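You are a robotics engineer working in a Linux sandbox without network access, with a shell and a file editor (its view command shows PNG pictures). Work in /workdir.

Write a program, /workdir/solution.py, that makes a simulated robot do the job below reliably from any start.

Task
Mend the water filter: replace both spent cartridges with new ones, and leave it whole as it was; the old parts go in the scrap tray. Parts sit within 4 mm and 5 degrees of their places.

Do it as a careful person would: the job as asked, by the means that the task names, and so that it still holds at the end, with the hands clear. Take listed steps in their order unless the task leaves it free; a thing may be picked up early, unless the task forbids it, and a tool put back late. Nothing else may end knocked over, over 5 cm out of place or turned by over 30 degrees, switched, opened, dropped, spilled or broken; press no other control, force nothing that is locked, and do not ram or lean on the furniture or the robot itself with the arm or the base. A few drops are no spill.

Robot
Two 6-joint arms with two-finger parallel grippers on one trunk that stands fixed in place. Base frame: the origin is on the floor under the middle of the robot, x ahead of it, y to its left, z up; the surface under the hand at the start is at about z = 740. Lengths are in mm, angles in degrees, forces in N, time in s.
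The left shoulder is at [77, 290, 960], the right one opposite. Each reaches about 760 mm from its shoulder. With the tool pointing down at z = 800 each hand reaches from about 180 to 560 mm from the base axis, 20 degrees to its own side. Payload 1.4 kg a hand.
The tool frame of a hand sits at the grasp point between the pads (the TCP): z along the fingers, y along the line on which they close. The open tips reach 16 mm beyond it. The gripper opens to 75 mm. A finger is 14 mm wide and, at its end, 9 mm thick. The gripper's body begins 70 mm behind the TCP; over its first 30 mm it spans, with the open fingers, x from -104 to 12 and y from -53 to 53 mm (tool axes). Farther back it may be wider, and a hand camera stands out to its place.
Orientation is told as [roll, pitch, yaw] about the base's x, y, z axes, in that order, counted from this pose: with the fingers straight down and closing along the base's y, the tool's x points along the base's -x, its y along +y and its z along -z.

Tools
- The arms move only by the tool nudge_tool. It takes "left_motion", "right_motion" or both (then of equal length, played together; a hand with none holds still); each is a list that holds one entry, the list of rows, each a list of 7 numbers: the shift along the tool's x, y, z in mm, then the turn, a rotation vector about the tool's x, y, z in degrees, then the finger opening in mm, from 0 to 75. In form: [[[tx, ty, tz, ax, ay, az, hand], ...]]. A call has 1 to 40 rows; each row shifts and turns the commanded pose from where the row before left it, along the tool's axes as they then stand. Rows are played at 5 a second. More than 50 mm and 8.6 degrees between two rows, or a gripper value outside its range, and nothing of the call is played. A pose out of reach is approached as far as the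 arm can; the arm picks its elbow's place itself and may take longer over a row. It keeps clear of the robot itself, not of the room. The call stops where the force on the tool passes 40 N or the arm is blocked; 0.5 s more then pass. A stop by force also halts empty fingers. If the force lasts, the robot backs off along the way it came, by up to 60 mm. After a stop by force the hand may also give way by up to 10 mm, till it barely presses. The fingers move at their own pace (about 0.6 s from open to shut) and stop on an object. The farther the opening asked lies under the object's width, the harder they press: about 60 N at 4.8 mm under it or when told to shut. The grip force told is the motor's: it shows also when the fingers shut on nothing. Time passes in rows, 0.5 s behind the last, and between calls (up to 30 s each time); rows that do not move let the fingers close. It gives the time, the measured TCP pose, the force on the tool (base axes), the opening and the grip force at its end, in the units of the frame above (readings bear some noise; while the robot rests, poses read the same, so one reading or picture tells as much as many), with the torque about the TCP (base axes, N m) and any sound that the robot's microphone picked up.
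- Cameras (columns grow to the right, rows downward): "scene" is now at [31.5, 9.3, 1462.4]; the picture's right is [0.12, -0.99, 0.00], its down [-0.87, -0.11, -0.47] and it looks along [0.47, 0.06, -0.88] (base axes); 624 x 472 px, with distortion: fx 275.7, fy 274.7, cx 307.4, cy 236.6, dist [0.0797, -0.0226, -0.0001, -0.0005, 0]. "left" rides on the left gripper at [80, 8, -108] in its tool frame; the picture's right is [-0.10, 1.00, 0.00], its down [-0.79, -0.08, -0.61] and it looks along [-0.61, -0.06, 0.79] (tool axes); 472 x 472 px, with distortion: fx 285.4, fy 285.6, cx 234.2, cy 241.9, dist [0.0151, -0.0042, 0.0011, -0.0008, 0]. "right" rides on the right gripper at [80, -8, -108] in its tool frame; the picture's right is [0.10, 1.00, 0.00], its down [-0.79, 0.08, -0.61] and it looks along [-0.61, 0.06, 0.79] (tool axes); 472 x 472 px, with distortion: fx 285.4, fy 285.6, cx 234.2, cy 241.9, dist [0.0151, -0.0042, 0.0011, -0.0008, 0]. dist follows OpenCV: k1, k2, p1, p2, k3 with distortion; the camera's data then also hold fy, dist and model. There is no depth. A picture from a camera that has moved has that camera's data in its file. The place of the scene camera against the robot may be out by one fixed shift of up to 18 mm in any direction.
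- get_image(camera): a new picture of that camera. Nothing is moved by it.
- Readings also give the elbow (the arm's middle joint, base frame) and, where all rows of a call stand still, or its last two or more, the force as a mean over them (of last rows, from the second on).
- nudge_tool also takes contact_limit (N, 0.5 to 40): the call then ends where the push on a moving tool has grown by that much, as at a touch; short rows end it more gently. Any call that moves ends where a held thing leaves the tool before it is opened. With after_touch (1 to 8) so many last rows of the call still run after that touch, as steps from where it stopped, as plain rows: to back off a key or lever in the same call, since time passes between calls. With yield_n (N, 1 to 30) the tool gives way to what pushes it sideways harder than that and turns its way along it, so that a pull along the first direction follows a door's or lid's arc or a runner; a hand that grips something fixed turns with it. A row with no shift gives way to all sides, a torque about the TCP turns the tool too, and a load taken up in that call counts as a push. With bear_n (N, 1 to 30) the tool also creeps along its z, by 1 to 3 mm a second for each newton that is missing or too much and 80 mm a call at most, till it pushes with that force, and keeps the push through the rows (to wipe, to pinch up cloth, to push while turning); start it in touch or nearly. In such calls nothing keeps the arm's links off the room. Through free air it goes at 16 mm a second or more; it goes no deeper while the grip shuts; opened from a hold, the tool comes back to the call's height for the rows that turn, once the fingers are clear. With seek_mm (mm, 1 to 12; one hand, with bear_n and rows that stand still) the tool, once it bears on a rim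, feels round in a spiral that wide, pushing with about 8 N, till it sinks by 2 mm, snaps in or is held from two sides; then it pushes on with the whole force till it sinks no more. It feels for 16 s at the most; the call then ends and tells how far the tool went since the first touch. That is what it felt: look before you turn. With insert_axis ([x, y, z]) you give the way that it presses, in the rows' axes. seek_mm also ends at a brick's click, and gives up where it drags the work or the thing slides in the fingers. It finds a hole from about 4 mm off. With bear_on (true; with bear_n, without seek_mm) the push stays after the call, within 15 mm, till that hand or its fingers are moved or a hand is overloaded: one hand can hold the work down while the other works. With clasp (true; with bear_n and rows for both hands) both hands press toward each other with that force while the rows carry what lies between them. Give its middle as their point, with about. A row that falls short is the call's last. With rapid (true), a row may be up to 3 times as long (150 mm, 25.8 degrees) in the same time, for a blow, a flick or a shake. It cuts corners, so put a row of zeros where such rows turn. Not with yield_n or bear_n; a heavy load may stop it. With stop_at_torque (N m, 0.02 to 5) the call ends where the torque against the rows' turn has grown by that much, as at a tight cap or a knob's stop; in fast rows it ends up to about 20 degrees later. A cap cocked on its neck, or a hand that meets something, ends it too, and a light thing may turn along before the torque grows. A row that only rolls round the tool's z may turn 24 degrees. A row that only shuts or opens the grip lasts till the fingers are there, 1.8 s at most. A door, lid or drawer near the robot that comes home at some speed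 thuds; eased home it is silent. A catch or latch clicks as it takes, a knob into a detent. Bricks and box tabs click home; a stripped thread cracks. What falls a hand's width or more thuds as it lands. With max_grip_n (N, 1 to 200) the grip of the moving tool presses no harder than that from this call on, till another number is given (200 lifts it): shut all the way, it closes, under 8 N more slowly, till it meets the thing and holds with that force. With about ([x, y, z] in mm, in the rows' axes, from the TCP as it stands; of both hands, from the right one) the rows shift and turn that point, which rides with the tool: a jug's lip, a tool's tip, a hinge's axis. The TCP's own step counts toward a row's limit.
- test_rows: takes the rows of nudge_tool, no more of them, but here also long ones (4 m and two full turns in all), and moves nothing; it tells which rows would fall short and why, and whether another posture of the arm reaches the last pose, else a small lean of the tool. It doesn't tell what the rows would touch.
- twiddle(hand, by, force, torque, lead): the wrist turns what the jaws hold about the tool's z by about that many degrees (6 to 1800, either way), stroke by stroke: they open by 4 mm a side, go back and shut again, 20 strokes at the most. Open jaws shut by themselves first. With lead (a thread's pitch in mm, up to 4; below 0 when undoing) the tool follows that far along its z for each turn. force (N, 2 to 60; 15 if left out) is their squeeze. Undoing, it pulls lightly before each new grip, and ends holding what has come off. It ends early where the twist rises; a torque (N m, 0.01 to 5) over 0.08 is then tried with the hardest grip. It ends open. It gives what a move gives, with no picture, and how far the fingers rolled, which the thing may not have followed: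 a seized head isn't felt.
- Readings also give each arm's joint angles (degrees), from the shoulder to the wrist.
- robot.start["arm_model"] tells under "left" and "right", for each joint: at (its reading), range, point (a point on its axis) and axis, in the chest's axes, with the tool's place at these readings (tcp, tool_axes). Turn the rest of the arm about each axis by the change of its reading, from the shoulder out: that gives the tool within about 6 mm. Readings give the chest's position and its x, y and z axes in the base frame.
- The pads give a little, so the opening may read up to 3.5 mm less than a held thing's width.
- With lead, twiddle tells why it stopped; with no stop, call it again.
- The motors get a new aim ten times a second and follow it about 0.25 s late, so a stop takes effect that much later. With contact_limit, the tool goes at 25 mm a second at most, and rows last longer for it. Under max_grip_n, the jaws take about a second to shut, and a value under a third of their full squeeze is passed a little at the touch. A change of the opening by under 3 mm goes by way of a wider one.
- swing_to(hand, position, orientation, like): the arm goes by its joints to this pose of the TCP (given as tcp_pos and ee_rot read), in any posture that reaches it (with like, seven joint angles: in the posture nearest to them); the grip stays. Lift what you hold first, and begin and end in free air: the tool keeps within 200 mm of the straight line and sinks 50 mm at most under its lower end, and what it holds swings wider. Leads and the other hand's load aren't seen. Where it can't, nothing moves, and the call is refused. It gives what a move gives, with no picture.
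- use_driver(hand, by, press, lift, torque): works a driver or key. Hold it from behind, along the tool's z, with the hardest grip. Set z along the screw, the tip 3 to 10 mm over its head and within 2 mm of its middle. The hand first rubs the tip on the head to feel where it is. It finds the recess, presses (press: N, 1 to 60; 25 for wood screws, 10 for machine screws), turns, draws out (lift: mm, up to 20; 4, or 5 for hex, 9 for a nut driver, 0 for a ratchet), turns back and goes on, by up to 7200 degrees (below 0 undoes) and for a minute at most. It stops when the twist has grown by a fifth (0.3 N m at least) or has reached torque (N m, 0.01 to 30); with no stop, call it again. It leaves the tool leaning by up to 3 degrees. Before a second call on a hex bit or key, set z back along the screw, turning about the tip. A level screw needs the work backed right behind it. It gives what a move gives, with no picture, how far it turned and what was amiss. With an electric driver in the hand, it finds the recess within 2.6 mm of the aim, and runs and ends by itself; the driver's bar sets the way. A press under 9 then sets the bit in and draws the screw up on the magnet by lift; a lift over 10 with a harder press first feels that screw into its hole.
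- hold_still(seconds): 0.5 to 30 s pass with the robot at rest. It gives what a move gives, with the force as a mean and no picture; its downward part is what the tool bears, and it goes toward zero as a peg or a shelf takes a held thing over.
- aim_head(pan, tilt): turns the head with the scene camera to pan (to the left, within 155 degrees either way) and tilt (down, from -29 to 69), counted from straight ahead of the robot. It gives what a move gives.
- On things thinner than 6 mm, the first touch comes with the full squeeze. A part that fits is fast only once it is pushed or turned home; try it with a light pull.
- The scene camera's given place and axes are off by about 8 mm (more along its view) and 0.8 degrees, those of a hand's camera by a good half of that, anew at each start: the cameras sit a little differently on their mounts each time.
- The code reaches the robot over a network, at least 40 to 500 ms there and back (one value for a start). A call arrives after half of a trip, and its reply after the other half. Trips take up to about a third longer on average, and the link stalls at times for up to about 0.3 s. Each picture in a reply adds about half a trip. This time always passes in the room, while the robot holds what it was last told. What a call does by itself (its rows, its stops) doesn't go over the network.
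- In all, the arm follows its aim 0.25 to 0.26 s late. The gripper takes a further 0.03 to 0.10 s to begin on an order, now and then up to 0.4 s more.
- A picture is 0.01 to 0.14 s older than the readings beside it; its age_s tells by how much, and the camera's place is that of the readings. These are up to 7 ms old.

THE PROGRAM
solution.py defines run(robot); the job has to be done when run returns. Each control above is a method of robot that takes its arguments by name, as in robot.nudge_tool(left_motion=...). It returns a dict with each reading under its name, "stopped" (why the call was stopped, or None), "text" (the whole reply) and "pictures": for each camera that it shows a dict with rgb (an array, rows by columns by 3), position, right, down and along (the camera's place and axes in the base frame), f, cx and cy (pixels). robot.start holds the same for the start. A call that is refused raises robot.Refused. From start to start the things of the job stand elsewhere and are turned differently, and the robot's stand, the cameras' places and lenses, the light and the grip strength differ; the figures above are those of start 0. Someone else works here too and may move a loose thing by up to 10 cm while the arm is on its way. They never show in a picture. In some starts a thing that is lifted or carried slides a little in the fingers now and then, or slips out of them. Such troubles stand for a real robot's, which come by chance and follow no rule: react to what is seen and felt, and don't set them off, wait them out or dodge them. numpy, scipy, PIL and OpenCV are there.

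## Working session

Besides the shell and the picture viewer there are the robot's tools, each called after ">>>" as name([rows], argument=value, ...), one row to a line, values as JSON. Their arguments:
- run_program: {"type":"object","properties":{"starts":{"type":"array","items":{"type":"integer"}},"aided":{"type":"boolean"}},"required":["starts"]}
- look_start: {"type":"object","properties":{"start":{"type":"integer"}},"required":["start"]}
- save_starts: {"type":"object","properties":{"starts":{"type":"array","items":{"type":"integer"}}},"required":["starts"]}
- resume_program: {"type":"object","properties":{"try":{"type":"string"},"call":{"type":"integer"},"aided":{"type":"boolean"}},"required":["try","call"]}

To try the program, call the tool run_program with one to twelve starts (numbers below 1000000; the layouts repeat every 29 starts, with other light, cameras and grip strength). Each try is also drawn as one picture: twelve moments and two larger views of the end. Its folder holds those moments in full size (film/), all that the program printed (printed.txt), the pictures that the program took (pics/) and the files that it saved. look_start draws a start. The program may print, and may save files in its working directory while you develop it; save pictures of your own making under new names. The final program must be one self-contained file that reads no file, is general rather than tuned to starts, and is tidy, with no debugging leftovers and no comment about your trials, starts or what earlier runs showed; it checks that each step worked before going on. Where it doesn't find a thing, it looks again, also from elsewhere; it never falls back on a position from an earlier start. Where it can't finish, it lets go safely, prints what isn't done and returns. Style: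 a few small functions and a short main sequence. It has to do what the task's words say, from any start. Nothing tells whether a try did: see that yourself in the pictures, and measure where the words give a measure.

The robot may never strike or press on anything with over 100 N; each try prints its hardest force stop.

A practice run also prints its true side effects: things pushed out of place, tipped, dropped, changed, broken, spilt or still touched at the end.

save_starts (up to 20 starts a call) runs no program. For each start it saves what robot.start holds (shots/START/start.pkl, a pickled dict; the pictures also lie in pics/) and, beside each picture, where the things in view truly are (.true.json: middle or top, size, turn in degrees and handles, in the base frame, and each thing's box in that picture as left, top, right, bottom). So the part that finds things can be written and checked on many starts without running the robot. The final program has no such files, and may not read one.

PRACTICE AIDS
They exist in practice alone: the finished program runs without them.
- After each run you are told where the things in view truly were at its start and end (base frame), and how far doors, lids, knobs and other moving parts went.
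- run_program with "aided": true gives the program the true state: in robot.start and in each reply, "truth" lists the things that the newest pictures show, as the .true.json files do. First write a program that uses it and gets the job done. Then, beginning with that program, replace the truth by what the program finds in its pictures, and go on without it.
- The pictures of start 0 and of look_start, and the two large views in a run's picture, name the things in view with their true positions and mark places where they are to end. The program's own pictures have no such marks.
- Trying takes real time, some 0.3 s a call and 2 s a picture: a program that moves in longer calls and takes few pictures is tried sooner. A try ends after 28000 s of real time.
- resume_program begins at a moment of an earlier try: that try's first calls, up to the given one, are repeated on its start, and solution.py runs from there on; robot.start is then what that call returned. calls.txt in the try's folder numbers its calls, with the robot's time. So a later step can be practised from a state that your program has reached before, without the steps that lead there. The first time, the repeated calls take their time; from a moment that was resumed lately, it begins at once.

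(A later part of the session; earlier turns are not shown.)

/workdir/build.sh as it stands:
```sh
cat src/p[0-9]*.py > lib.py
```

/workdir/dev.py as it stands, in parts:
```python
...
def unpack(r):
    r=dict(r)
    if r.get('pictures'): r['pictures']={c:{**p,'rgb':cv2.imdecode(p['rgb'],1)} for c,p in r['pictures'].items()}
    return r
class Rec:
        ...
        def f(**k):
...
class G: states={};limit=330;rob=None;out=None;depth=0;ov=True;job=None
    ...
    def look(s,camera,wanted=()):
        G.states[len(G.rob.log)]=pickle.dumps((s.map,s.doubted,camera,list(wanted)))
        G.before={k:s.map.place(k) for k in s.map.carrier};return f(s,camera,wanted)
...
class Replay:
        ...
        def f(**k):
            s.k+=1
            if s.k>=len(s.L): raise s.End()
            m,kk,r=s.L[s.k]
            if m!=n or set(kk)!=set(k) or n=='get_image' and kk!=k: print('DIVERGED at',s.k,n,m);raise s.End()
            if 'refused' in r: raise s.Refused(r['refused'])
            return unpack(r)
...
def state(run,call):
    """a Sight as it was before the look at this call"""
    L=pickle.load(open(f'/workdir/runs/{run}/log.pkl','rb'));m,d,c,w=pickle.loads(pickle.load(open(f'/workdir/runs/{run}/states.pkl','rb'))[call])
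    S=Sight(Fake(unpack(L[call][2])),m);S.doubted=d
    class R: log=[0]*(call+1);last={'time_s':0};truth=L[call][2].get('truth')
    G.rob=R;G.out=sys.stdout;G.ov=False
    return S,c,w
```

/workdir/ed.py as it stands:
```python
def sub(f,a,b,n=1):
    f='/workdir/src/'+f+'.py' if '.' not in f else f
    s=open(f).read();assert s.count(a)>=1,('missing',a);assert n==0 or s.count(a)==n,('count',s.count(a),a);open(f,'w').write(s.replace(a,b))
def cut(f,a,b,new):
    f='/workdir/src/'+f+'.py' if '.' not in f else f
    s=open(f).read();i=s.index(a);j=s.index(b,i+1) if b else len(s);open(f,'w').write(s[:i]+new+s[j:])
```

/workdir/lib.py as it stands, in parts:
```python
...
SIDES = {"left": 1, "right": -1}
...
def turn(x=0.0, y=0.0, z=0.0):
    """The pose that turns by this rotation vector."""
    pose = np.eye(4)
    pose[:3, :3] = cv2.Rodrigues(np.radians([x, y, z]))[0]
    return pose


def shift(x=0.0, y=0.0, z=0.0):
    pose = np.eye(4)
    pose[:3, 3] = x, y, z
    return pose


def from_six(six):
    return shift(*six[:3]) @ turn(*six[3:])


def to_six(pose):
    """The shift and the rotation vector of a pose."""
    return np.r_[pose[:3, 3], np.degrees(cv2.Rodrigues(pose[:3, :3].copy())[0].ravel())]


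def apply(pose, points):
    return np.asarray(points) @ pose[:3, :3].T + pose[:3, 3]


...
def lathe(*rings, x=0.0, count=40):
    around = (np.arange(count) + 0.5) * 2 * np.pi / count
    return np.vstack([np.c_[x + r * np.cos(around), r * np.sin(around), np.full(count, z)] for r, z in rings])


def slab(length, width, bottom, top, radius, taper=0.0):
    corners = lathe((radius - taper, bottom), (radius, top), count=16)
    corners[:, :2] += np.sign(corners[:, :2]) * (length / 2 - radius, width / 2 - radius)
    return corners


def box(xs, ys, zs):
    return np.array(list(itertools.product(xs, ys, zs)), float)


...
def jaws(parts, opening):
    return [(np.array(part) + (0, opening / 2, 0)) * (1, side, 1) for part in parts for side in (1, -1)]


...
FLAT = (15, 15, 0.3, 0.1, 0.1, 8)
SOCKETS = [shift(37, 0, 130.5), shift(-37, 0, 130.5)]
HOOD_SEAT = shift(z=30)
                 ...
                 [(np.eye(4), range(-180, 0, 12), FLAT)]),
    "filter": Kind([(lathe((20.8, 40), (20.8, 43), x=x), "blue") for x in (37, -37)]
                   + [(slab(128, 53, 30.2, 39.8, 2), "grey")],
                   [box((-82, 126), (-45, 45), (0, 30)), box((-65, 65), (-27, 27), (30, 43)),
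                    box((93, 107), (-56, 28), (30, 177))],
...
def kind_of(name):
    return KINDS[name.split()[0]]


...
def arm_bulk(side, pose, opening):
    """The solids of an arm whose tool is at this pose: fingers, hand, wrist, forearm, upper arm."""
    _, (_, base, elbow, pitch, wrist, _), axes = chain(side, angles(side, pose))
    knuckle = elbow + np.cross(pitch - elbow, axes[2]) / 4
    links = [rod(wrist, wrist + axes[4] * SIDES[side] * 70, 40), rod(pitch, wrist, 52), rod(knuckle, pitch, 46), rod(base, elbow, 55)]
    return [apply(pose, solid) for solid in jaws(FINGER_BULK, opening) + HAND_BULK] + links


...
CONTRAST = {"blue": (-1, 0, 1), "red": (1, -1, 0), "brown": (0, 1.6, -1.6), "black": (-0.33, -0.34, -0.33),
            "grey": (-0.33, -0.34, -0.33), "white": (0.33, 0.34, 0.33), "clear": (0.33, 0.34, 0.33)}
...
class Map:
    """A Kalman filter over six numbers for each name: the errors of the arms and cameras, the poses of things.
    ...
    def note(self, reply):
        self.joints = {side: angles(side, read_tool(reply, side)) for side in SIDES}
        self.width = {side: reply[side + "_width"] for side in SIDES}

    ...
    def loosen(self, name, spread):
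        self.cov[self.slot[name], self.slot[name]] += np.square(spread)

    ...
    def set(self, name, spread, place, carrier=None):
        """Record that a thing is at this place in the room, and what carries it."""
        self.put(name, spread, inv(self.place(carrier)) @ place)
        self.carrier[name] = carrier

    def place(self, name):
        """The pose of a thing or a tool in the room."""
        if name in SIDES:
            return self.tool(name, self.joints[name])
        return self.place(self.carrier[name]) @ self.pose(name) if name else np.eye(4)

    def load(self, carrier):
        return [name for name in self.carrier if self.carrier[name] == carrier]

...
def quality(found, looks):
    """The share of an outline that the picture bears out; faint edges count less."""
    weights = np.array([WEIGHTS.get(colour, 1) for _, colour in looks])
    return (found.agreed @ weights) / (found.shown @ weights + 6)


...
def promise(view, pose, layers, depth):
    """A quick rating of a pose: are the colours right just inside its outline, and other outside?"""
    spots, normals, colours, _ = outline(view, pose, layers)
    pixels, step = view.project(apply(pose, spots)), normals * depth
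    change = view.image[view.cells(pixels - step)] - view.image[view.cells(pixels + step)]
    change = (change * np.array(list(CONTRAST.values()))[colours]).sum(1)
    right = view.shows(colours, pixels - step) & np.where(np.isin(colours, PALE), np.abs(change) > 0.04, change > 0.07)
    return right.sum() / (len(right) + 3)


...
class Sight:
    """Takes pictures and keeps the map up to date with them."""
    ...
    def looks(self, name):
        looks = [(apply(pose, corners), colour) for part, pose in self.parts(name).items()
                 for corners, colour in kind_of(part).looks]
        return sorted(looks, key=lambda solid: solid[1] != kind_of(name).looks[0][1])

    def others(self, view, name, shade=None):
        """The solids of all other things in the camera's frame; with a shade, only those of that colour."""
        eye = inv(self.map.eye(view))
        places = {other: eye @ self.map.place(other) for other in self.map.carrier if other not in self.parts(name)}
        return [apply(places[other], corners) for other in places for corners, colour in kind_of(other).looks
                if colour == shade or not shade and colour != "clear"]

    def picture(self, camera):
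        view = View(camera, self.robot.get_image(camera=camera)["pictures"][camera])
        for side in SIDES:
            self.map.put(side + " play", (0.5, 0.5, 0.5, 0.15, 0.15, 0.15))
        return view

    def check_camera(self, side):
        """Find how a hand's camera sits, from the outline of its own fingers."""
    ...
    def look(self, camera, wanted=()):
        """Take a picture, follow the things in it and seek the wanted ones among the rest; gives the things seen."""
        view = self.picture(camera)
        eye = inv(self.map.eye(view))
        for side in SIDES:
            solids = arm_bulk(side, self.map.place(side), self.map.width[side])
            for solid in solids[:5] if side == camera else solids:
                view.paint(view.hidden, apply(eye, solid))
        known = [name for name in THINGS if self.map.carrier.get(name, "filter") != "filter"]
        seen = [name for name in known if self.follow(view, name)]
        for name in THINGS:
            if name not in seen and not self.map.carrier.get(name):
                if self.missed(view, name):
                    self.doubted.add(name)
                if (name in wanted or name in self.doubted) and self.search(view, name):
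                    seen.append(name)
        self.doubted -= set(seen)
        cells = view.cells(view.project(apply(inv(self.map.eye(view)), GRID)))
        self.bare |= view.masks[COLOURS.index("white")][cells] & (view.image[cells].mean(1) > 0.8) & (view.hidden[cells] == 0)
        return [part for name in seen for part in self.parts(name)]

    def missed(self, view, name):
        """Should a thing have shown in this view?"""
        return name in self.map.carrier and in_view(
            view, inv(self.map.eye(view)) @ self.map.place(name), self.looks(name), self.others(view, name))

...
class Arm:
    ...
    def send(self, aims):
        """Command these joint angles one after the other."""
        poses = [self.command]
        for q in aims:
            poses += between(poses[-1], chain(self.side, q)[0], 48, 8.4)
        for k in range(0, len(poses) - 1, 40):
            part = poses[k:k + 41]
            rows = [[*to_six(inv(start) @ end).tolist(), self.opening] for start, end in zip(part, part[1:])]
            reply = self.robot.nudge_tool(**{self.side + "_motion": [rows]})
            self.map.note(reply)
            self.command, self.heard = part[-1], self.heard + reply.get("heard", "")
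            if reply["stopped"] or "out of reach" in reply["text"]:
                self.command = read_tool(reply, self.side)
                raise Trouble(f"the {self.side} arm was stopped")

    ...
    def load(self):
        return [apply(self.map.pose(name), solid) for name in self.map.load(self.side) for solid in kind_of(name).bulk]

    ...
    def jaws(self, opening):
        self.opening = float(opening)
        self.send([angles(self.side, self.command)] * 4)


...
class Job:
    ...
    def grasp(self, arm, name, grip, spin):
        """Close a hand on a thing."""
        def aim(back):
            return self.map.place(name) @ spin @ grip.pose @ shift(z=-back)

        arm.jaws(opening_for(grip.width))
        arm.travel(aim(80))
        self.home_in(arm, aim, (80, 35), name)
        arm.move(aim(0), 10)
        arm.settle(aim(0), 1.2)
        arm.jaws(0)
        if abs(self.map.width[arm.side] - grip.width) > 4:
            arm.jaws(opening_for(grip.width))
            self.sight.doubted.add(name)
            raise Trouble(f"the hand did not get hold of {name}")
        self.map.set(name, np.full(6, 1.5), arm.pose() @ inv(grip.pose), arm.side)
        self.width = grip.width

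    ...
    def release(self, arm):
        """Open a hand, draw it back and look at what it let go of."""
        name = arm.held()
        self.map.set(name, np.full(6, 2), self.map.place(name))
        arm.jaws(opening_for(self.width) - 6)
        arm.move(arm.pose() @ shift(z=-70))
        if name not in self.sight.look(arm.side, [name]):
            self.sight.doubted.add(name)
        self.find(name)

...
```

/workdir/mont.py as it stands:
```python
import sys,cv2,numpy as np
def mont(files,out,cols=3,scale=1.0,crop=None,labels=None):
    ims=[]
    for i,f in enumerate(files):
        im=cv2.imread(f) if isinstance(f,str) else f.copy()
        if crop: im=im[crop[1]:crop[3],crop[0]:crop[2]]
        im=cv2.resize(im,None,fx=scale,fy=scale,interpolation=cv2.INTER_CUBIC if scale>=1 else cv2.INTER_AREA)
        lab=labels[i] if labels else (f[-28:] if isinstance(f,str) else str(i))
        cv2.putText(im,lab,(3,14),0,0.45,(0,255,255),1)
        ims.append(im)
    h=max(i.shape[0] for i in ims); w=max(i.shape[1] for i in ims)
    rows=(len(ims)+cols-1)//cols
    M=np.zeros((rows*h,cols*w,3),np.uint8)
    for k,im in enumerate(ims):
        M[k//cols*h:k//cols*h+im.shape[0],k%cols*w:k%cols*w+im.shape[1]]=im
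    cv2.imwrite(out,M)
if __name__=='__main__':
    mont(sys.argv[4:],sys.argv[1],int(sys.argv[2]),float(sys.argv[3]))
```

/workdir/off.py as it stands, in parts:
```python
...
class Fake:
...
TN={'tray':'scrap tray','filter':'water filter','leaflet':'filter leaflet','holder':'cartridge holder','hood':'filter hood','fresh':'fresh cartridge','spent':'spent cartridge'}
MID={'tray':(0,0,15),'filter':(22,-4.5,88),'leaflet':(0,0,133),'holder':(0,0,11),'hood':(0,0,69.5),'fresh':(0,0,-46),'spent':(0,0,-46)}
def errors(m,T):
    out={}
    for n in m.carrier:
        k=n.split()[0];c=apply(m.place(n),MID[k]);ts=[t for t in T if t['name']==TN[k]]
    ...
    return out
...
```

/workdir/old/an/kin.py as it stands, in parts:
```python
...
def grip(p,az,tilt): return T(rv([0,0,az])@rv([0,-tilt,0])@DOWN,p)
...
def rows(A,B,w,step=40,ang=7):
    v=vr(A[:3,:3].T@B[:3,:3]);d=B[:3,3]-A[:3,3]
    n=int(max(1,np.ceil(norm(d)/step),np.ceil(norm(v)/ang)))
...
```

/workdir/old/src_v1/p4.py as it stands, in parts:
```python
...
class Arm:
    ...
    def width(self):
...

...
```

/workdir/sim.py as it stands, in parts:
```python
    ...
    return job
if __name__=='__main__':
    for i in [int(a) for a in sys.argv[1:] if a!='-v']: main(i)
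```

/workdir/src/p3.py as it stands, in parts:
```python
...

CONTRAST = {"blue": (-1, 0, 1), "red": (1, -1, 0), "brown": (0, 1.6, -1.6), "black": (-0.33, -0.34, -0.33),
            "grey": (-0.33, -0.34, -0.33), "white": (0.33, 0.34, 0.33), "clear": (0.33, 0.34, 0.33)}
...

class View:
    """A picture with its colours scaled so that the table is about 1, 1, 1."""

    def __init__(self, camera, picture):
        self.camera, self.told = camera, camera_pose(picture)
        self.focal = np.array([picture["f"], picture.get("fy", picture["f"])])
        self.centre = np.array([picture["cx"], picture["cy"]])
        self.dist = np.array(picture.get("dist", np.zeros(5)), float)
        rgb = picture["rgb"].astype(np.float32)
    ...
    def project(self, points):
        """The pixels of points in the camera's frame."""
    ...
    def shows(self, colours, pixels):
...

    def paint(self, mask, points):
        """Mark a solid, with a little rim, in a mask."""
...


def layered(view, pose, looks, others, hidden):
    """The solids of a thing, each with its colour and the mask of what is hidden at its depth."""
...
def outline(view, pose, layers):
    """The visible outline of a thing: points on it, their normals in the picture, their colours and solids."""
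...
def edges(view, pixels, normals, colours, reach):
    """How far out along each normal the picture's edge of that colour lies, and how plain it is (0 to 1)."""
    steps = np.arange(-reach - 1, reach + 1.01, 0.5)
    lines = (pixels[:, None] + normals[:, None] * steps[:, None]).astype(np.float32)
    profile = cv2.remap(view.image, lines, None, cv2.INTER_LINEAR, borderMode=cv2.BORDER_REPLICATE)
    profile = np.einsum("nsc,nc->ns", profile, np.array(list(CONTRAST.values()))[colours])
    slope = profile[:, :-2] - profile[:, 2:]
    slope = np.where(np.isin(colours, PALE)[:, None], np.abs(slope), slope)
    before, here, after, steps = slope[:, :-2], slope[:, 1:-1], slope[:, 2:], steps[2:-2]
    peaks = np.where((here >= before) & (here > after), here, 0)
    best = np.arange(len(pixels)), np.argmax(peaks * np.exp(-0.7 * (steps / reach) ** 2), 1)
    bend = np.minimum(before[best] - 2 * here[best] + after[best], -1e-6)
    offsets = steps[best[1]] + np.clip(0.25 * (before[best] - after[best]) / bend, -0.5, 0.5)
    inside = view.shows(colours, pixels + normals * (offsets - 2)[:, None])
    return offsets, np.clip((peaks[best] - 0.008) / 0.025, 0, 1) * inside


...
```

View /workdir/v/a.png

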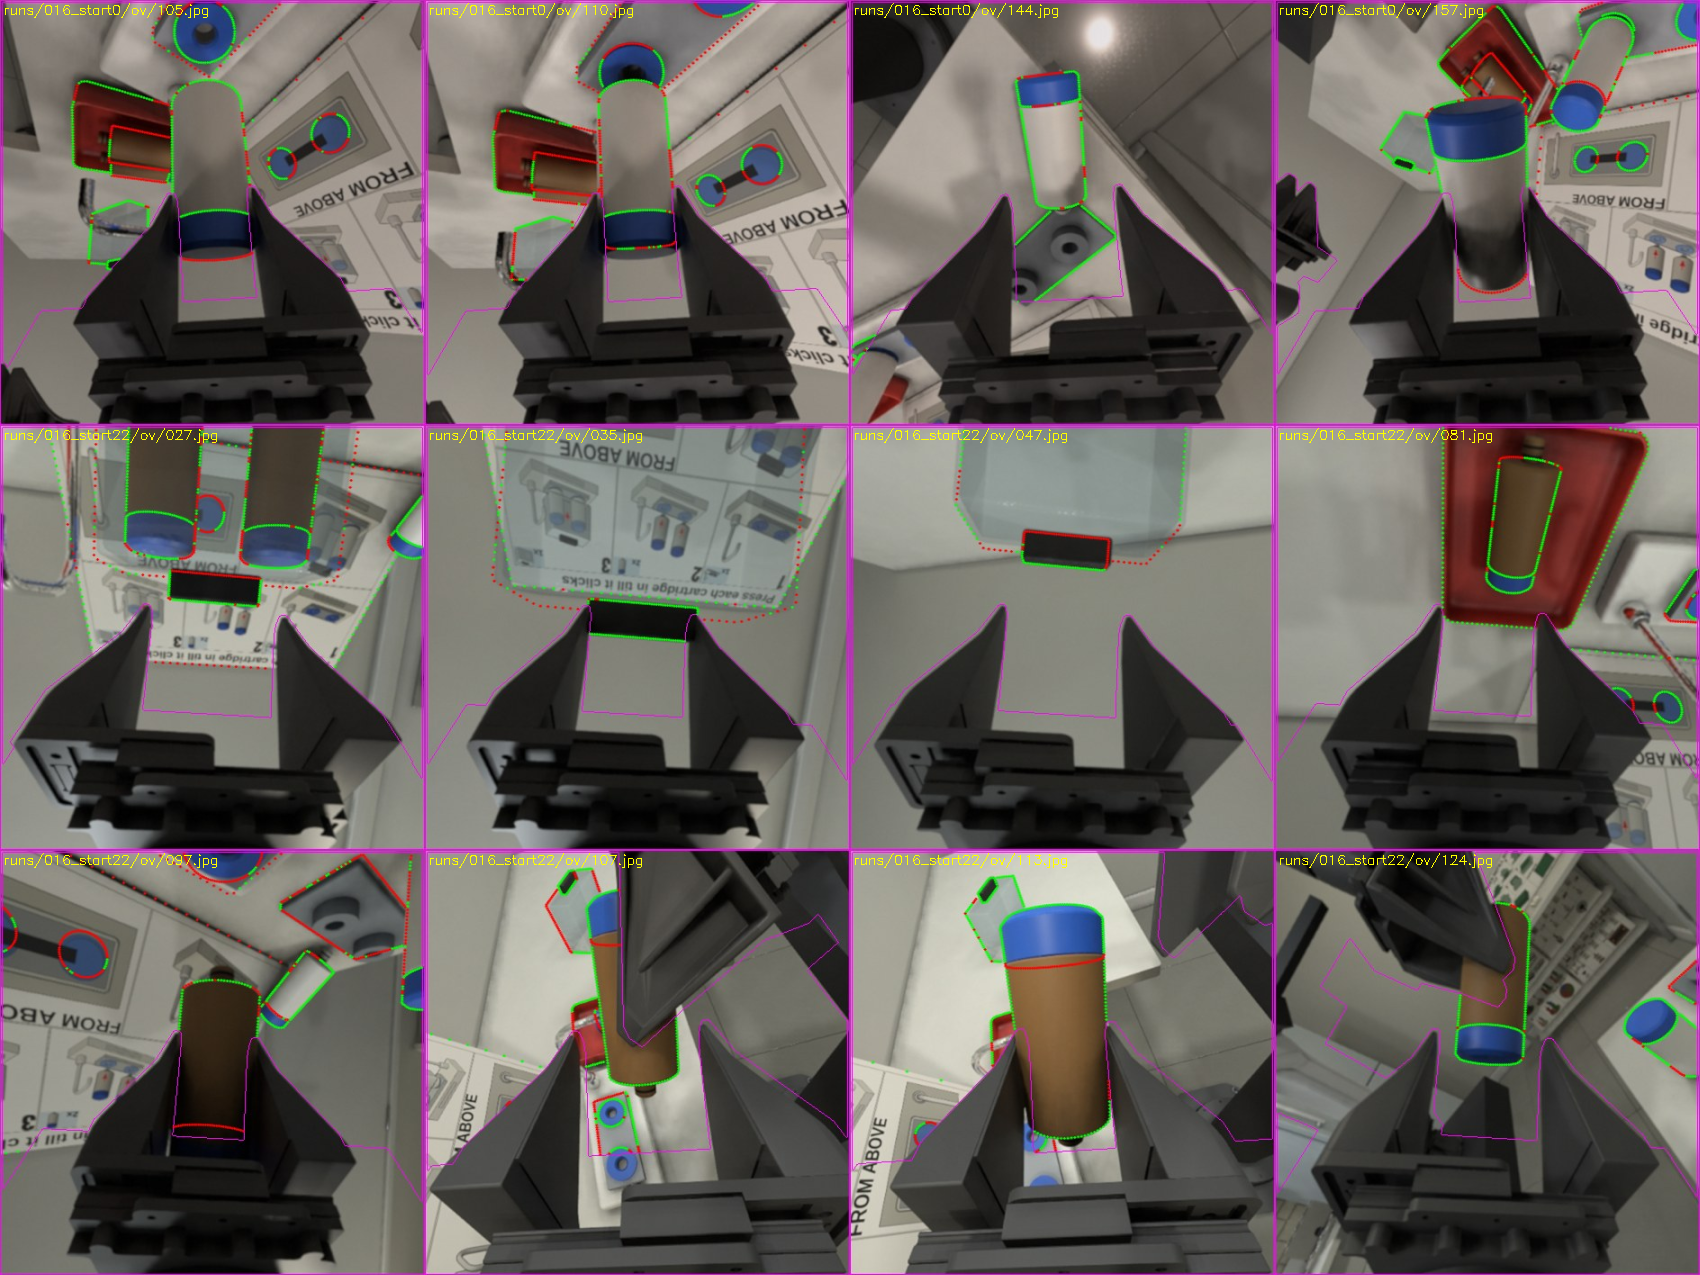

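```bash
cd /workdir && ls runs/016_start22/pics | sed -n 1,30p | tr '\n' ' '; python3 - <<'E'
from dev import *
ims=[]
for run,k,crop in (('016_start22',47,(100,0,400,220)),('016_start22',38,(60,40,400,260)),('016_start9',46,(80,0,400,220)),('016_start22',27,(60,0,420,220))):
    L=pickle.load(open(f'runs/{run}/log.pkl','rb'))
    while L[k][0]!='get_image':k+=1
    p=list(unpack(L[k][2])['pictures'].values())[0]['rgb'][...,::-1].astype(float)
    p=p[crop[1]:crop[3],crop[0]:crop[2]];g=p.mean(2,keepdims=True);p=np.clip((g+(p-g)*2-60)*1.7,0,255).astype(np.uint8);ims.append(p)
mont(ims,'v/a.png',2,2.4)
E
```

```text
000_left.json 000_left.png 000_right.json 000_right.png 000_scene.json 000_scene.png 001_left.json 001_left.png 002_right.json 002_right.png 006_scene.json 006_scene.png 009_left.json 009_left.png 011_left.json 011_left.png 016_right.json 016_right.png 019_right.json 019_right.png 022_right.json 022_right.png 024_left.json 024_left.png 031_right.json 031_right.png 036_right.json 036_right.png 046_right.json 046_right.png 
```

View /workdir/v/a.png

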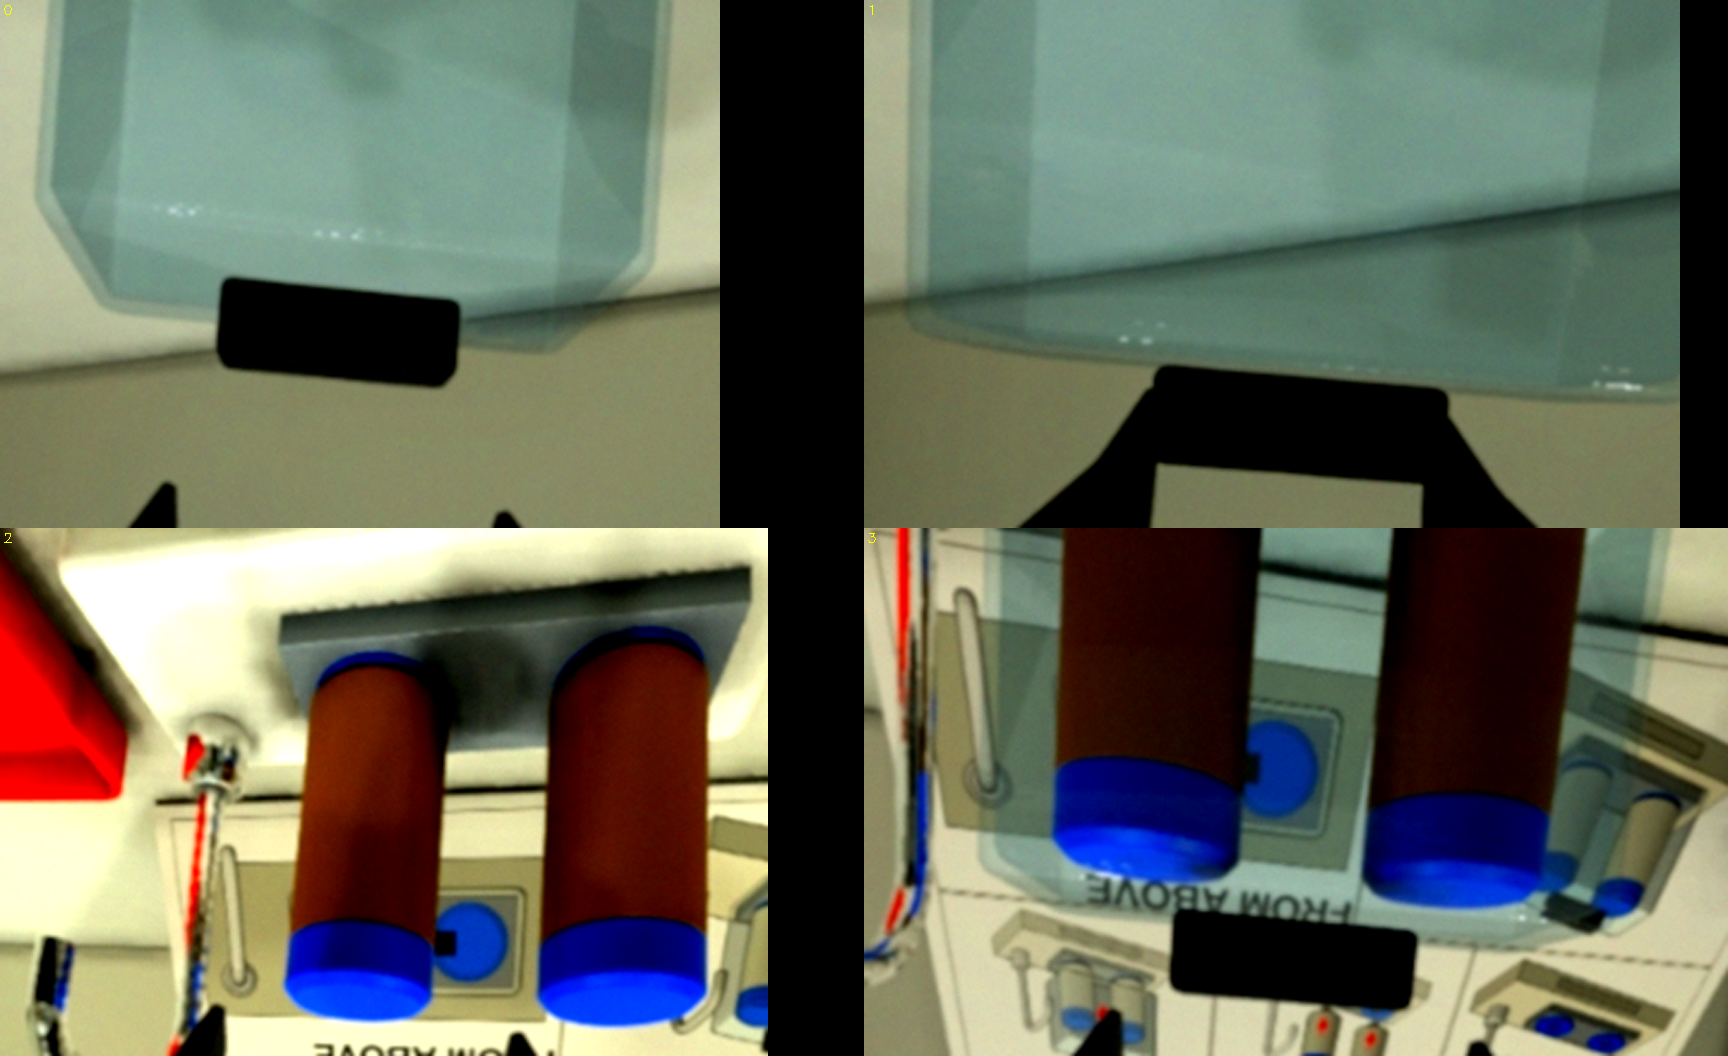

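```bash
cd /workdir && cat > bench.py <<'E'
"""replays the looks of a recorded run through the present perception"""
from dev import *
def bench(run,hook=None,stop=10**6,out=None):
    L=pickle.load(open(f'runs/{run}/log.pkl','rb'));ST={k:pickle.loads(v) for k,v in pickle.load(open(f'runs/{run}/states.pkl','rb')).items()}
    st=unpack(L[0][2]);rob=Fake(st);m=Map(st);S=Sight(rob,m);opening={h:75 for h in SIDES};rows=[]
    class R: log=[0];last={'time_s':0};truth=None
    G.rob=R;G.out=out or open('/tmp/bench_%s.txt'%run,'w');G.ov=False
    for k,(n,kw,r) in enumerate(L[:stop+1]):
        if k==0 or 'refused' in r: continue
        R.log=[0]*(k+1);nxt=next((ST[j][0] for j in sorted(ST) if j>k),None)
        if n=='nudge_tool':
            side=list(kw)[0].split('_')[0];o=kw[side+'_motion'][0][0][6]
            if o>0 and opening[side]==0:
                for t in m.load(side): m.let_go(t)
            m.note(r)
            if o==0 and opening[side]>0 and nxt:
                for t in nxt.load(side): m.take(t,side,inv(nxt.pose(t)))
            if r.get('heard'): m.loosen('filter',NUDGED)
            opening[side]=o
        elif n=='get_image':
            rob.pics=unpack(r)['pictures'];R.truth=r.get('truth')
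            if k not in ST: S.check_camera(kw['camera']);continue
            old,_,c,w=ST[k]
            for t in old.carrier:
                if old.carrier[t]=='filter' and m.carrier.get(t,'filter')!='filter': m.set(t,np.zeros(6),m.place('filter')@old.pose(t),'filter')
            if hook: hook(k,S,c,w)
            seen=S.look(c,w)
            if R.truth and 'filter' in m.carrier: rows.append((k,c,seen,dict(m.carrier),errors(m,R.truth),set(S.doubted)))
            if hook: hook(-k,S,c,w)
    return rows
def report(run,rows):
    out=[]
    for k,c,seen,car,E,d in rows:
        for t in car:
            if car[t]==c and t in E and 'filter' in E:
                e=E[t][0]-E['filter'][0]*(1,1,0)
                out.append('%d%s%s(%.0f,%.0f,%.0f|%.0f)'%(k,t[0],'' if t in seen else '?',*e,E[t][1])+('f%.0f'%E['filter'][1] if abs(E['filter'][1])>1.5 else ''))
    print(run,' '.join(out),'| doubts',sum(len(r[5]) for r in rows),'of',len(rows))
if __name__=='__main__':
    for run in sys.argv[1:]:
        t=time.time();report(run,bench(run));print('  %.0fs'%(time.time()-t),flush=True)
E
cat > e.py <<'E'
from ed import *
sub('p4','''    def place(self, name):''','''    def take(self, name, side, grip):
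        """Record that a hand holds a thing with the tool at this pose from it."""
        self.set(name, (1, 1, 1, 0.7, 0.7, 0.7), self.place(side) @ inv(grip), side)

    def let_go(self, name):
        self.set(name, np.full(6, 3), self.place(name))

    def slides(self, name):
        """The ways a held thing can give, each by one mm or degree: down, and round the line of the jaws."""
        pose, down = self.pose(name), -self.place(self.carrier[name])[2, :3] * (1, 0, 1)
        return np.array([to_six(inv(pose) @ motion @ pose) for motion in (shift(*down), turn(y=1))])

    def place(self, name):''')
sub('p2','SOCKETS =','NUDGED = (2, 2, 0, 0, 0, 1.5)\nSOCKETS =')
sub('p8','self.map.set(name, np.full(6, 1.5), arm.pose() @ inv(grip.pose), arm.side)','self.map.take(name, arm.side, grip.pose)')
sub('p8','self.map.set(name, np.full(6, 2), self.map.place(name))','self.map.let_go(name)')
sub('p5','(name in wanted or name in self.doubted) and','(name in wanted or missed) and')
sub('p5','''                if self.missed(view, name):
                    self.doubted.add(name)
''','''                missed = self.missed(view, name)
                self.doubted |= {name} if missed else set()
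''')
E
python3 e.py; sh build.sh; cat > b.sh <<'E'
export OMP_NUM_THREADS=1
i=0; for r in "$@"; do i=$((i+1)); if [ $((i%2)) = 1 ]; then A="$A $r"; else B="$B $r"; fi; done
python3 bench.py $A > /tmp/a 2>&1 & python3 bench.py $B > /tmp/b 2>&1; wait; cat /tmp/a /tmp/b
E
sh b.sh 016_start9 016_start22 016_start0
```

```text
016_start9 29h(-1,-1,1|-3) 37h(3,1,3|-0) 39h(4,-0,3|0) 54s(-0,1,-1|0)f2 57s(-0,0,1|2)f2 64s(0,0,1|0)f2 83s(-3,-2,0|0) 86s(-1,-1,-1|2) 90s(-2,-1,0|1) 113f(-1,2,-6|10) 116f(-3,3,1|-0) 120f?(-3,3,1|-1) 133f(-3,4,2|1) 136f(-3,5,2|-0) 143f(-2,5,1|-1) 150f(-3,4,2|1) 153f(-2,5,2|-1) 158f(-2,4,2|-1)f2 170f(-3,4,2|1)f2 173f(-2,5,2|-1)f2 179f(-3,5,1|-1)f2 189f(-3,4,2|1)f2 192f(-2,6,3|-2)f2 200f(-2,5,1|-2)f2 213f(-2,5,2|1)f2 214f(-2,5,2|1)f2 215f(-2,5,1|1)f2 216f(-2,5,1|1)f2 217f(-2,5,1|1)f2 | doubts 21 of 46
  103s
016_start0 28h(1,-0,-0|-1) 31h(-0,-2,-0|1) 33h(0,-2,-1|1) 50s(-1,1,0|0)f2 53s(-2,-1,3|-0)f2 59s(-2,-0,2|-0)f2 77s(-0,-1,1|1) 80s(-2,-0,1|-0) 83s(-2,0,2|-0) 102f(0,4,-0|0) 105f?(-1,4,1|-0) 110f(3,-4,-7|7) 112f?(3,-4,-7|7) 115f(0,0,-2|-1) 122f(-2,3,-1|1) 155f(-0,3,3|1) 157f(-0,3,-0|1) 160f(-1,3,-1|1) 161f(-1,3,0|2) 162f(-1,4,-1|1) 163f(-1,4,-0|2) 164f(-1,4,-1|2) 166f(-2,4,-1|2) 168f(-1,4,-1|1) 170f(-1,4,-1|1) 172f(-1,4,-1|0) | doubts 22 of 46
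  80s
016_start22 35h(10,2,-0|-1) 38h(10,-4,1|0) 43h(10,-6,1|1) 68s(-2,2,-2|2) 74s(-2,-1,-1|-0) 77s(-2,-1,-0|-0) 97s(-4,-2,-2|1)f-4 99s(-4,1,-2|0)f-4 113s(0,3,-1|-0) 116s(-0,1,-1|0) 134s(-1,2,-1|0) 135s(-1,2,-1|0) 138s(-2,3,-0|-1) 149s(-1,2,-1|-0) 152s(1,2,-0|0) 173s(0,1,-1|0) 174s(0,1,-1|0) 177s(-2,2,-0|0) 192s(-1,3,-1|0) 195s(-1,1,-1|-0) 208s(1,2,-1|-0) 209s(1,3,-1|-0) 212s(-1,2,-1|0) 225s(-3,4,-1|-0) 228s(-2,3,-1|-0) 241s(-1,1,-1|-0) 242s(-1,1,-1|-0) 245s(-1,2,-1|-0) 259s(-4,5,-2|-1) 262s(-3,4,-1|0) 280s(-2,3,-2|-0) 281s(-2,2,-1|-0) 285s(0,-1,0|-0) 288s(1,-3,-1|-1) | doubts 41 of 70
  93s
```

```bash
cd /workdir && sed -i "s/'filter':(22,-4.5,88)/'filter':(20.8,-4.3,88)/" off.py && python3 - <<'E'
from dev import *
ims=[]
for run,k,crop in (('016_start9',133,(140,0,400,130)),('016_start9',143,(140,0,400,130)),('016_start0',105,(140,0,400,130)),('016_start9',97,(0,100,260,330)),('016_start22',107,(130,230,300,400)),('016_start0',139,(100,0,360,230))):
    L=pickle.load(open(f'runs/{run}/log.pkl','rb'))
    while L[k][0]!='get_image':k+=1
    p=list(unpack(L[k][2])['pictures'].values())[0]['rgb'][...,::-1].astype(float)
    p=p[crop[1]:crop[3],crop[0]:crop[2]];p=np.clip((p-20)*1.5,0,255).astype(np.uint8);ims.append(p)
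mont(ims,'v/a.png',3,2.2)
E
```

```text
(no output)
```

View /workdir/v/a.png

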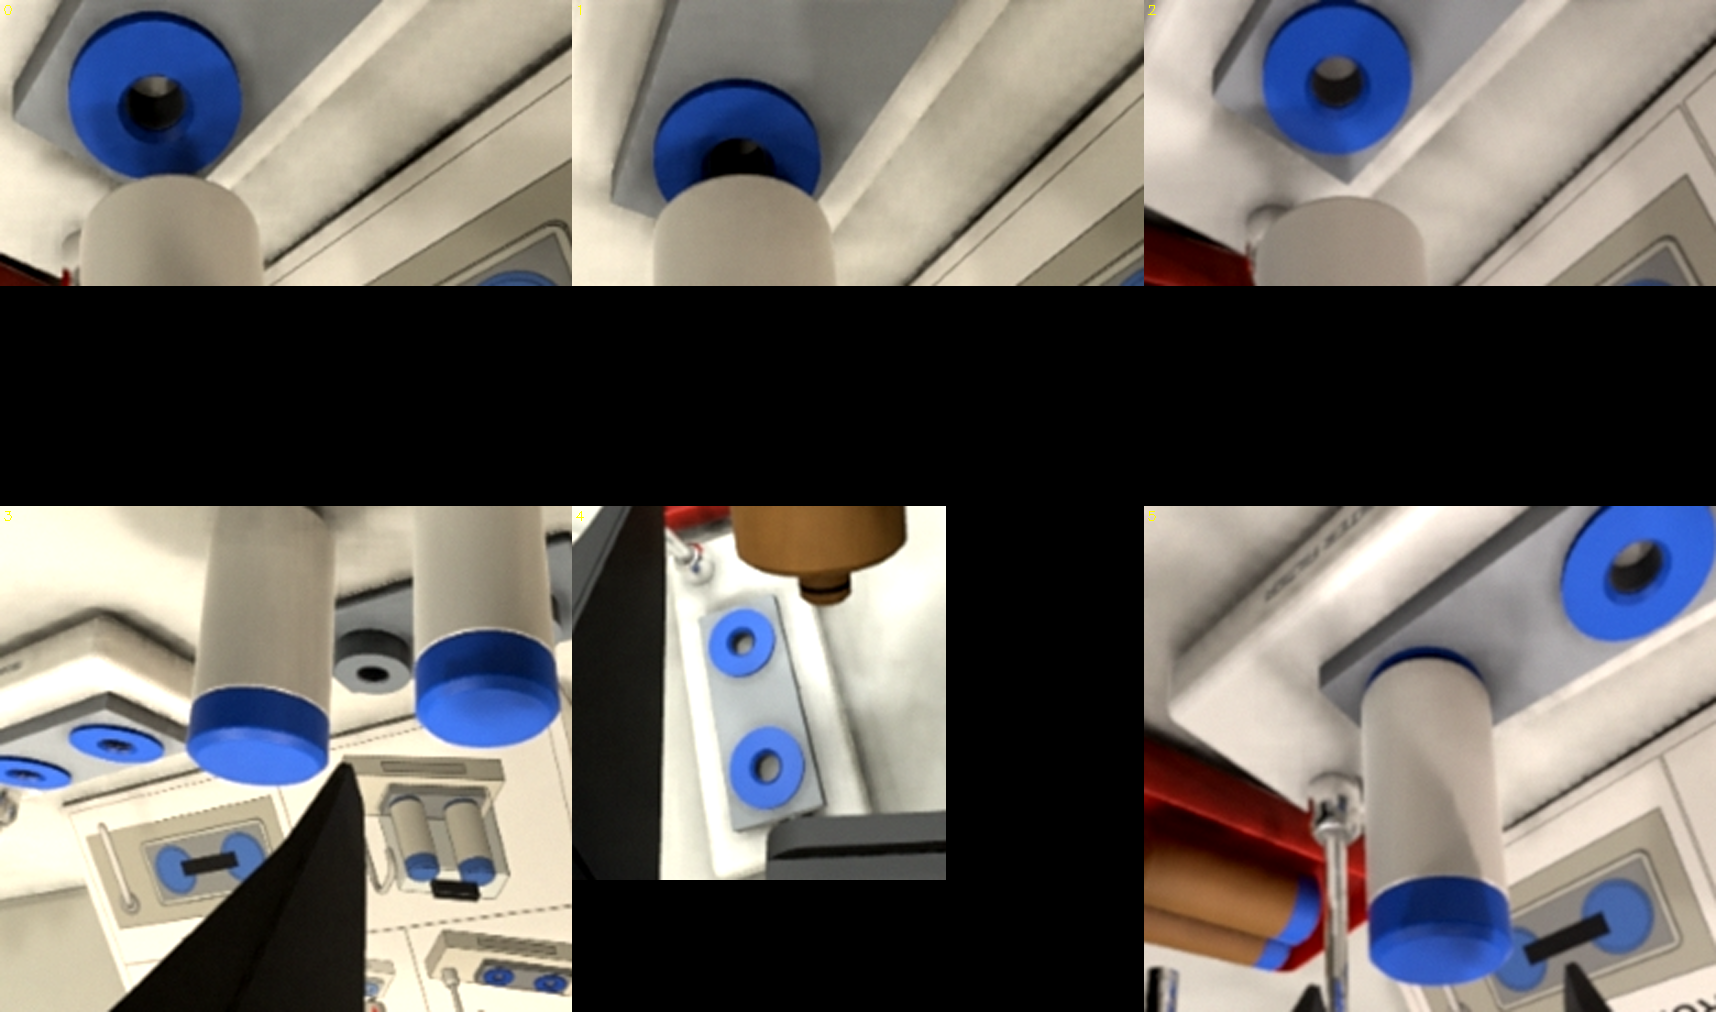

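```bash
cd /workdir && cat > shp.py <<'E'
"""shape parameters from recorded close views"""
from dev import *
def collect(runs,name,cond=lambda m,c:True,far=330):
    D=[]
    for run in runs:
        L=pickle.load(open(f'runs/{run}/log.pkl','rb'));ST=pickle.load(open(f'runs/{run}/states.pkl','rb'));last=None
        for k in ST:
            if k>=len(L): continue
            m,_,c,w=pickle.loads(ST[k])
            for n in [x for x in m.carrier if x.startswith(name)]:
                if c=='scene' or not cond(m,c,n): continue
                S=Sight(Fake(unpack(L[k][2])),m);v=S.picture(c);eye=inv(m.eye(v));P=eye@m.place(n)
                if norm(P[:3,3])>far or (last is not None and norm(last-P)<3): continue
                for side in SIDES:
                    so=arm_bulk(side,m.place(side),m.width[side])
                    for s in so[:5] if side==c else so: v.paint(v.hidden,apply(eye,s))
                o=S.others(v,n);f=fit(v,P,S.looks(n),o,np.diag([9,9,9,4,4,4.]),5)
                if f.shown.sum()>80 and quality(f,S.looks(n))>.6: D.append([v,f.pose,o,S,n,run,k]);last=P
    return D
def adjust(D,make,p0,names,its=4):
    p=np.array(p0,float)
    for it in range(its):
        A=np.zeros((len(p),len(p)));b=np.zeros(len(p));tot=cnt=0
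        for d in D:
            v,P,o,S,n=d[:5];looks=make(p,S,n);P=d[1]=fit(v,P,looks,o,np.diag([4,4,9,2,2,2.]),3).pose
            sp,nr,col,so=outline(v,P,layered(v,P,looks,o,v.hidden))
            if len(sp)<30: continue
            px=v.project(apply(P,sp));off,w=edges(v,px,nr,col,3)
            J=[((v.project(apply(P@from_six(s),sp))-px)*nr).sum(1)*10 for s in np.eye(6)*.1]+[1.*~np.isin(col,PALE)]
            def support(lk):
                r=np.zeros(len(sp))
                for i in set(so):
                    c=apply(P,lk[i][0]);fl=c[:,:2]/c[:,2:]*v.focal;r[so==i]=(fl@nr[so==i].T).max(0)
                return r
            s0=support(looks);Jp=np.array([(support(make(p+s,S,n))-s0)*10 for s in np.eye(len(p))*.1]).T;J=np.array(J).T
            w=w/(1+(off/1.)**2);w*=min(1,150/max(w.sum(),1))
            H=(J.T*w)@J+np.diag([.01]*6+[4]);C=(Jp.T*w)@J
            A+=(Jp.T*w)@Jp-C@np.linalg.solve(H,C.T);b+=(Jp.T*w)@off-C@np.linalg.solve(H,(J.T*w)@off);tot+=((abs(off)<1)*(w>0)).sum();cnt+=len(off)
        p+=np.linalg.solve(A+np.eye(len(p))*2,b)
        print(it,'%.3f'%(tot/cnt),' '.join('%s %.2f±%.2f'%x for x in zip(names,p,np.sqrt(np.diag(inv(A+np.eye(len(p))*.1))))),flush=True)
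    return p
RUNS=['016_start9','016_start22','016_start0']
E
cat > s2.py <<'E'
from shp import *
D=collect(RUNS,'filter',lambda m,c,n:m.carrier['hood']!='filter');print(len(D))
def make(p,S,n):
    r,top,L,W,pt,pb,dz=p
    lk=[(lathe((r,pt),(r,top),x=x),'blue') for x in(37,-37)]+[(slab(L,W,pb,pt,.3),'grey')]
    return lk+[(apply(shift(z=dz)@S.map.pose(q),c),col) for q in S.map.load('filter') for c,col in kind_of(q).looks]
adjust(D,make,[20.8,43,128,53,39.8,30.2,0],'r top L W pt pb dz'.split())
D=collect(RUNS,'fresh',far=260);print(len(D))
def make(p,S,n):
    r,rb,top,ch,rc,bot=p
    return [(lathe((r,-8.4),(r,top-ch),(r-rc,top)),'blue'),(lathe((rb,bot),(rb,-8.4)),'white')]
adjust(D,make,[21.6,21.6,8.5,2.3,2.3,-84.2],'r rb top ch rc bot'.split())
E
OMP_NUM_THREADS=1 python3 s2.py
```

```text
40
0 0.793 r 20.63±0.05 top 43.12±0.30 L 126.60±0.17 W 51.93±0.09 pt 39.67±0.25 pb 29.15±0.29 dz -1.18±0.28
1 0.850 r 20.61±0.05 top 43.04±0.28 L 125.83±0.15 W 51.21±0.08 pt 39.63±0.23 pb 28.77±0.27 dz -1.63±0.26
2 0.887 r 20.61±0.05 top 42.93±0.27 L 125.48±0.13 W 50.79±0.08 pt 39.62±0.23 pb 28.62±0.25 dz -1.82±0.25
3 0.898 r 20.61±0.05 top 42.85±0.27 L 125.34±0.13 W 50.54±0.08 pt 39.60±0.22 pb 28.53±0.25 dz -1.94±0.24Traceback (most recent call last):
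  File "/workdir/s2.py", line 8, in <module>
    D=collect(RUNS,'fresh',far=260);print(len(D))
  File "/workdir/shp.py", line 11, in collect
    if c=='scene' or not cond(m,c,n): continue
                         ~~~~^^^^^^^
TypeError: <lambda>() takes 2 positional arguments but 3 were given
```

```bash
cd /workdir && cat > e.py <<'E'
from ed import *
sub('p2','''lathe((20.8, 40), (20.8, 43), x=x)''','lathe((20.6, 41.6), (20.6, 44.9), x=x)')
sub('p2','slab(128, 53, 30.2, 39.8, 2)','slab(125.2, 50.4, 30.4, 41.6, 0.3)')
sub('p2','box((-65, 65), (-27, 27), (30, 43))','box((-63, 63), (-25, 25), (30, 45))')
sub('shp.py','cond=lambda m,c:True','cond=lambda m,c,n:True')
cut('p3','CONTRAST =','BLUR','''CONTRAST = {"blue": (-1, 0, 1), "red": (1, -1, 0), "brown": (0, 0, 0), "black": (-0.33, -0.34, -0.33),
            "grey": (-0.33, -0.34, -0.33), "white": (0, 0, 0), "clear": (-1.5, 0.8, 0.5)}
COLOURS = list(CONTRAST)
PALE = [COLOURS.index("white"), COLOURS.index("clear")]
''')
sub('p3','''class View:''','''def contrast(change, colours):
    """How plainly a change of colour, from outside to inside, marks the edge of solids of these colours."""
    ways = np.array(list(CONTRAST.values()))[colours, None]
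    return np.where(ways.any(2), (change * ways).sum(2), norm(change, axis=2) / 1.8)


class View:''')
cut('p3','    profile = np.einsum','    before, here','    slope = contrast(profile[:, :-2] - profile[:, 2:], colours)\n')
cut('p5','    change = (change *','    return right','''    right = view.shows(colours, pixels - step) & (contrast(change[:, None], colours)[:, 0] > np.where(np.isin(colours, PALE), 0.04, 0.07))
''')
E
python3 e.py; sh build.sh; cat > s2.py <<'E'
from shp import *
if sys.argv[1]=='c':
  for nm,colr in(('fresh','white'),('spent','brown')):
    D=collect(RUNS,nm,far=260);print(len(D))
    def make(p,S,n):
        rb,top,ch,rc,bot=p;r=21.6
        return [(lathe((r,-8.4),(r,top-ch),(r-rc,top)),'blue'),(lathe((rb,bot),(rb,-8.4)),colr)]
    adjust(D,make,[21.6,8.5,2.3,2.3,-84.2],'rb top ch rc bot'.split(),3)
else:
  D=collect(RUNS+['015_start9'][:0],'hood',far=400);print(len(D))
  def make(p,S,n):
    hl,hw,hb,L,W,top,r,bot=p;ht=138.2
    return [(slab(hl,hw,hb,ht,2),'black'),(np.vstack([slab(L,W,bot,top-r,3),slab(L-2*r,W-2*r,bot,top,3)]),'clear')]
  adjust(D,make,[59,13,120.8,134,59,119,2,0],'hl hw hb L W top r bot'.split(),6)
  P=[];ims=[]
  for v,pose,o,S,n,run,k in D[::max(1,len(D)//8)][:8]:
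    t=v.image@np.array(CONTRAST['clear']);ims.append(cv2.cvtColor(np.clip(128+t*500,0,255).astype(np.uint8),8))
  mont(ims,'v/a.png',4,.7)
E
export OMP_NUM_THREADS=1; python3 s2.py c > /tmp/a 2>&1 & python3 s2.py h; wait; cat /tmp/a
```

```text
20
0 0.813 hl 58.90±0.38 hw 12.37±0.29 hb 120.43±0.20 L 133.87±0.79 W 58.76±0.40 top 119.01±0.22 r 1.57±0.32 bot -0.59±1.23
1 0.847 hl 58.88±0.37 hw 12.09±0.29 hb 120.31±0.20 L 133.92±0.76 W 58.60±0.38 top 118.99±0.21 r 1.34±0.29 bot -0.86±1.19
2 0.855 hl 58.90±0.37 hw 11.97±0.29 hb 120.25±0.20 L 133.95±0.76 W 58.53±0.38 top 118.96±0.20 r 1.20±0.30 bot -0.99±1.19
3 0.856 hl 58.92±0.37 hw 11.92±0.29 hb 120.21±0.20 L 133.97±0.76 W 58.49±0.38 top 118.94±0.20 r 1.14±0.30 bot -1.09±1.20
4 0.857 hl 58.93±0.37 hw 11.90±0.29 hb 120.19±0.20 L 133.99±0.76 W 58.49±0.38 top 118.92±0.20 r 1.11±0.30 bot -1.18±1.20
5 0.858 hl 58.94±0.37 hw 11.89±0.29 hb 120.19±0.20 L 134.02±0.76 W 58.50±0.38 top 118.88±0.20 r 1.07±0.30 bot -1.24±1.20
20
0 0.807 rb 21.74±0.07 top 7.79±0.17 ch 2.58±0.33 rc 2.03±0.29 bot -84.99±0.36
1 0.826 rb 21.82±0.07 top 7.56±0.17 ch 2.57±0.35 rc 1.94±0.24 bot -85.32±0.36
2 0.829 rb 21.86±0.07 top 7.45±0.17 ch 2.57±0.36 rc 1.98±0.23 bot -85.50±0.36
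93
0 0.860 rb 21.80±0.02 top 8.12±0.07 ch 2.45±0.10 rc 2.22±0.09 bot -84.91±0.17
1 0.870 rb 21.84±0.02 top 8.05±0.07 ch 2.49±0.11 rc 2.26±0.09 bot -85.01±0.17
2 0.875 rb 21.84±0.02 top 8.06±0.07 ch 2.54±0.11 rc 2.31±0.09 bot -84.96±0.17
```

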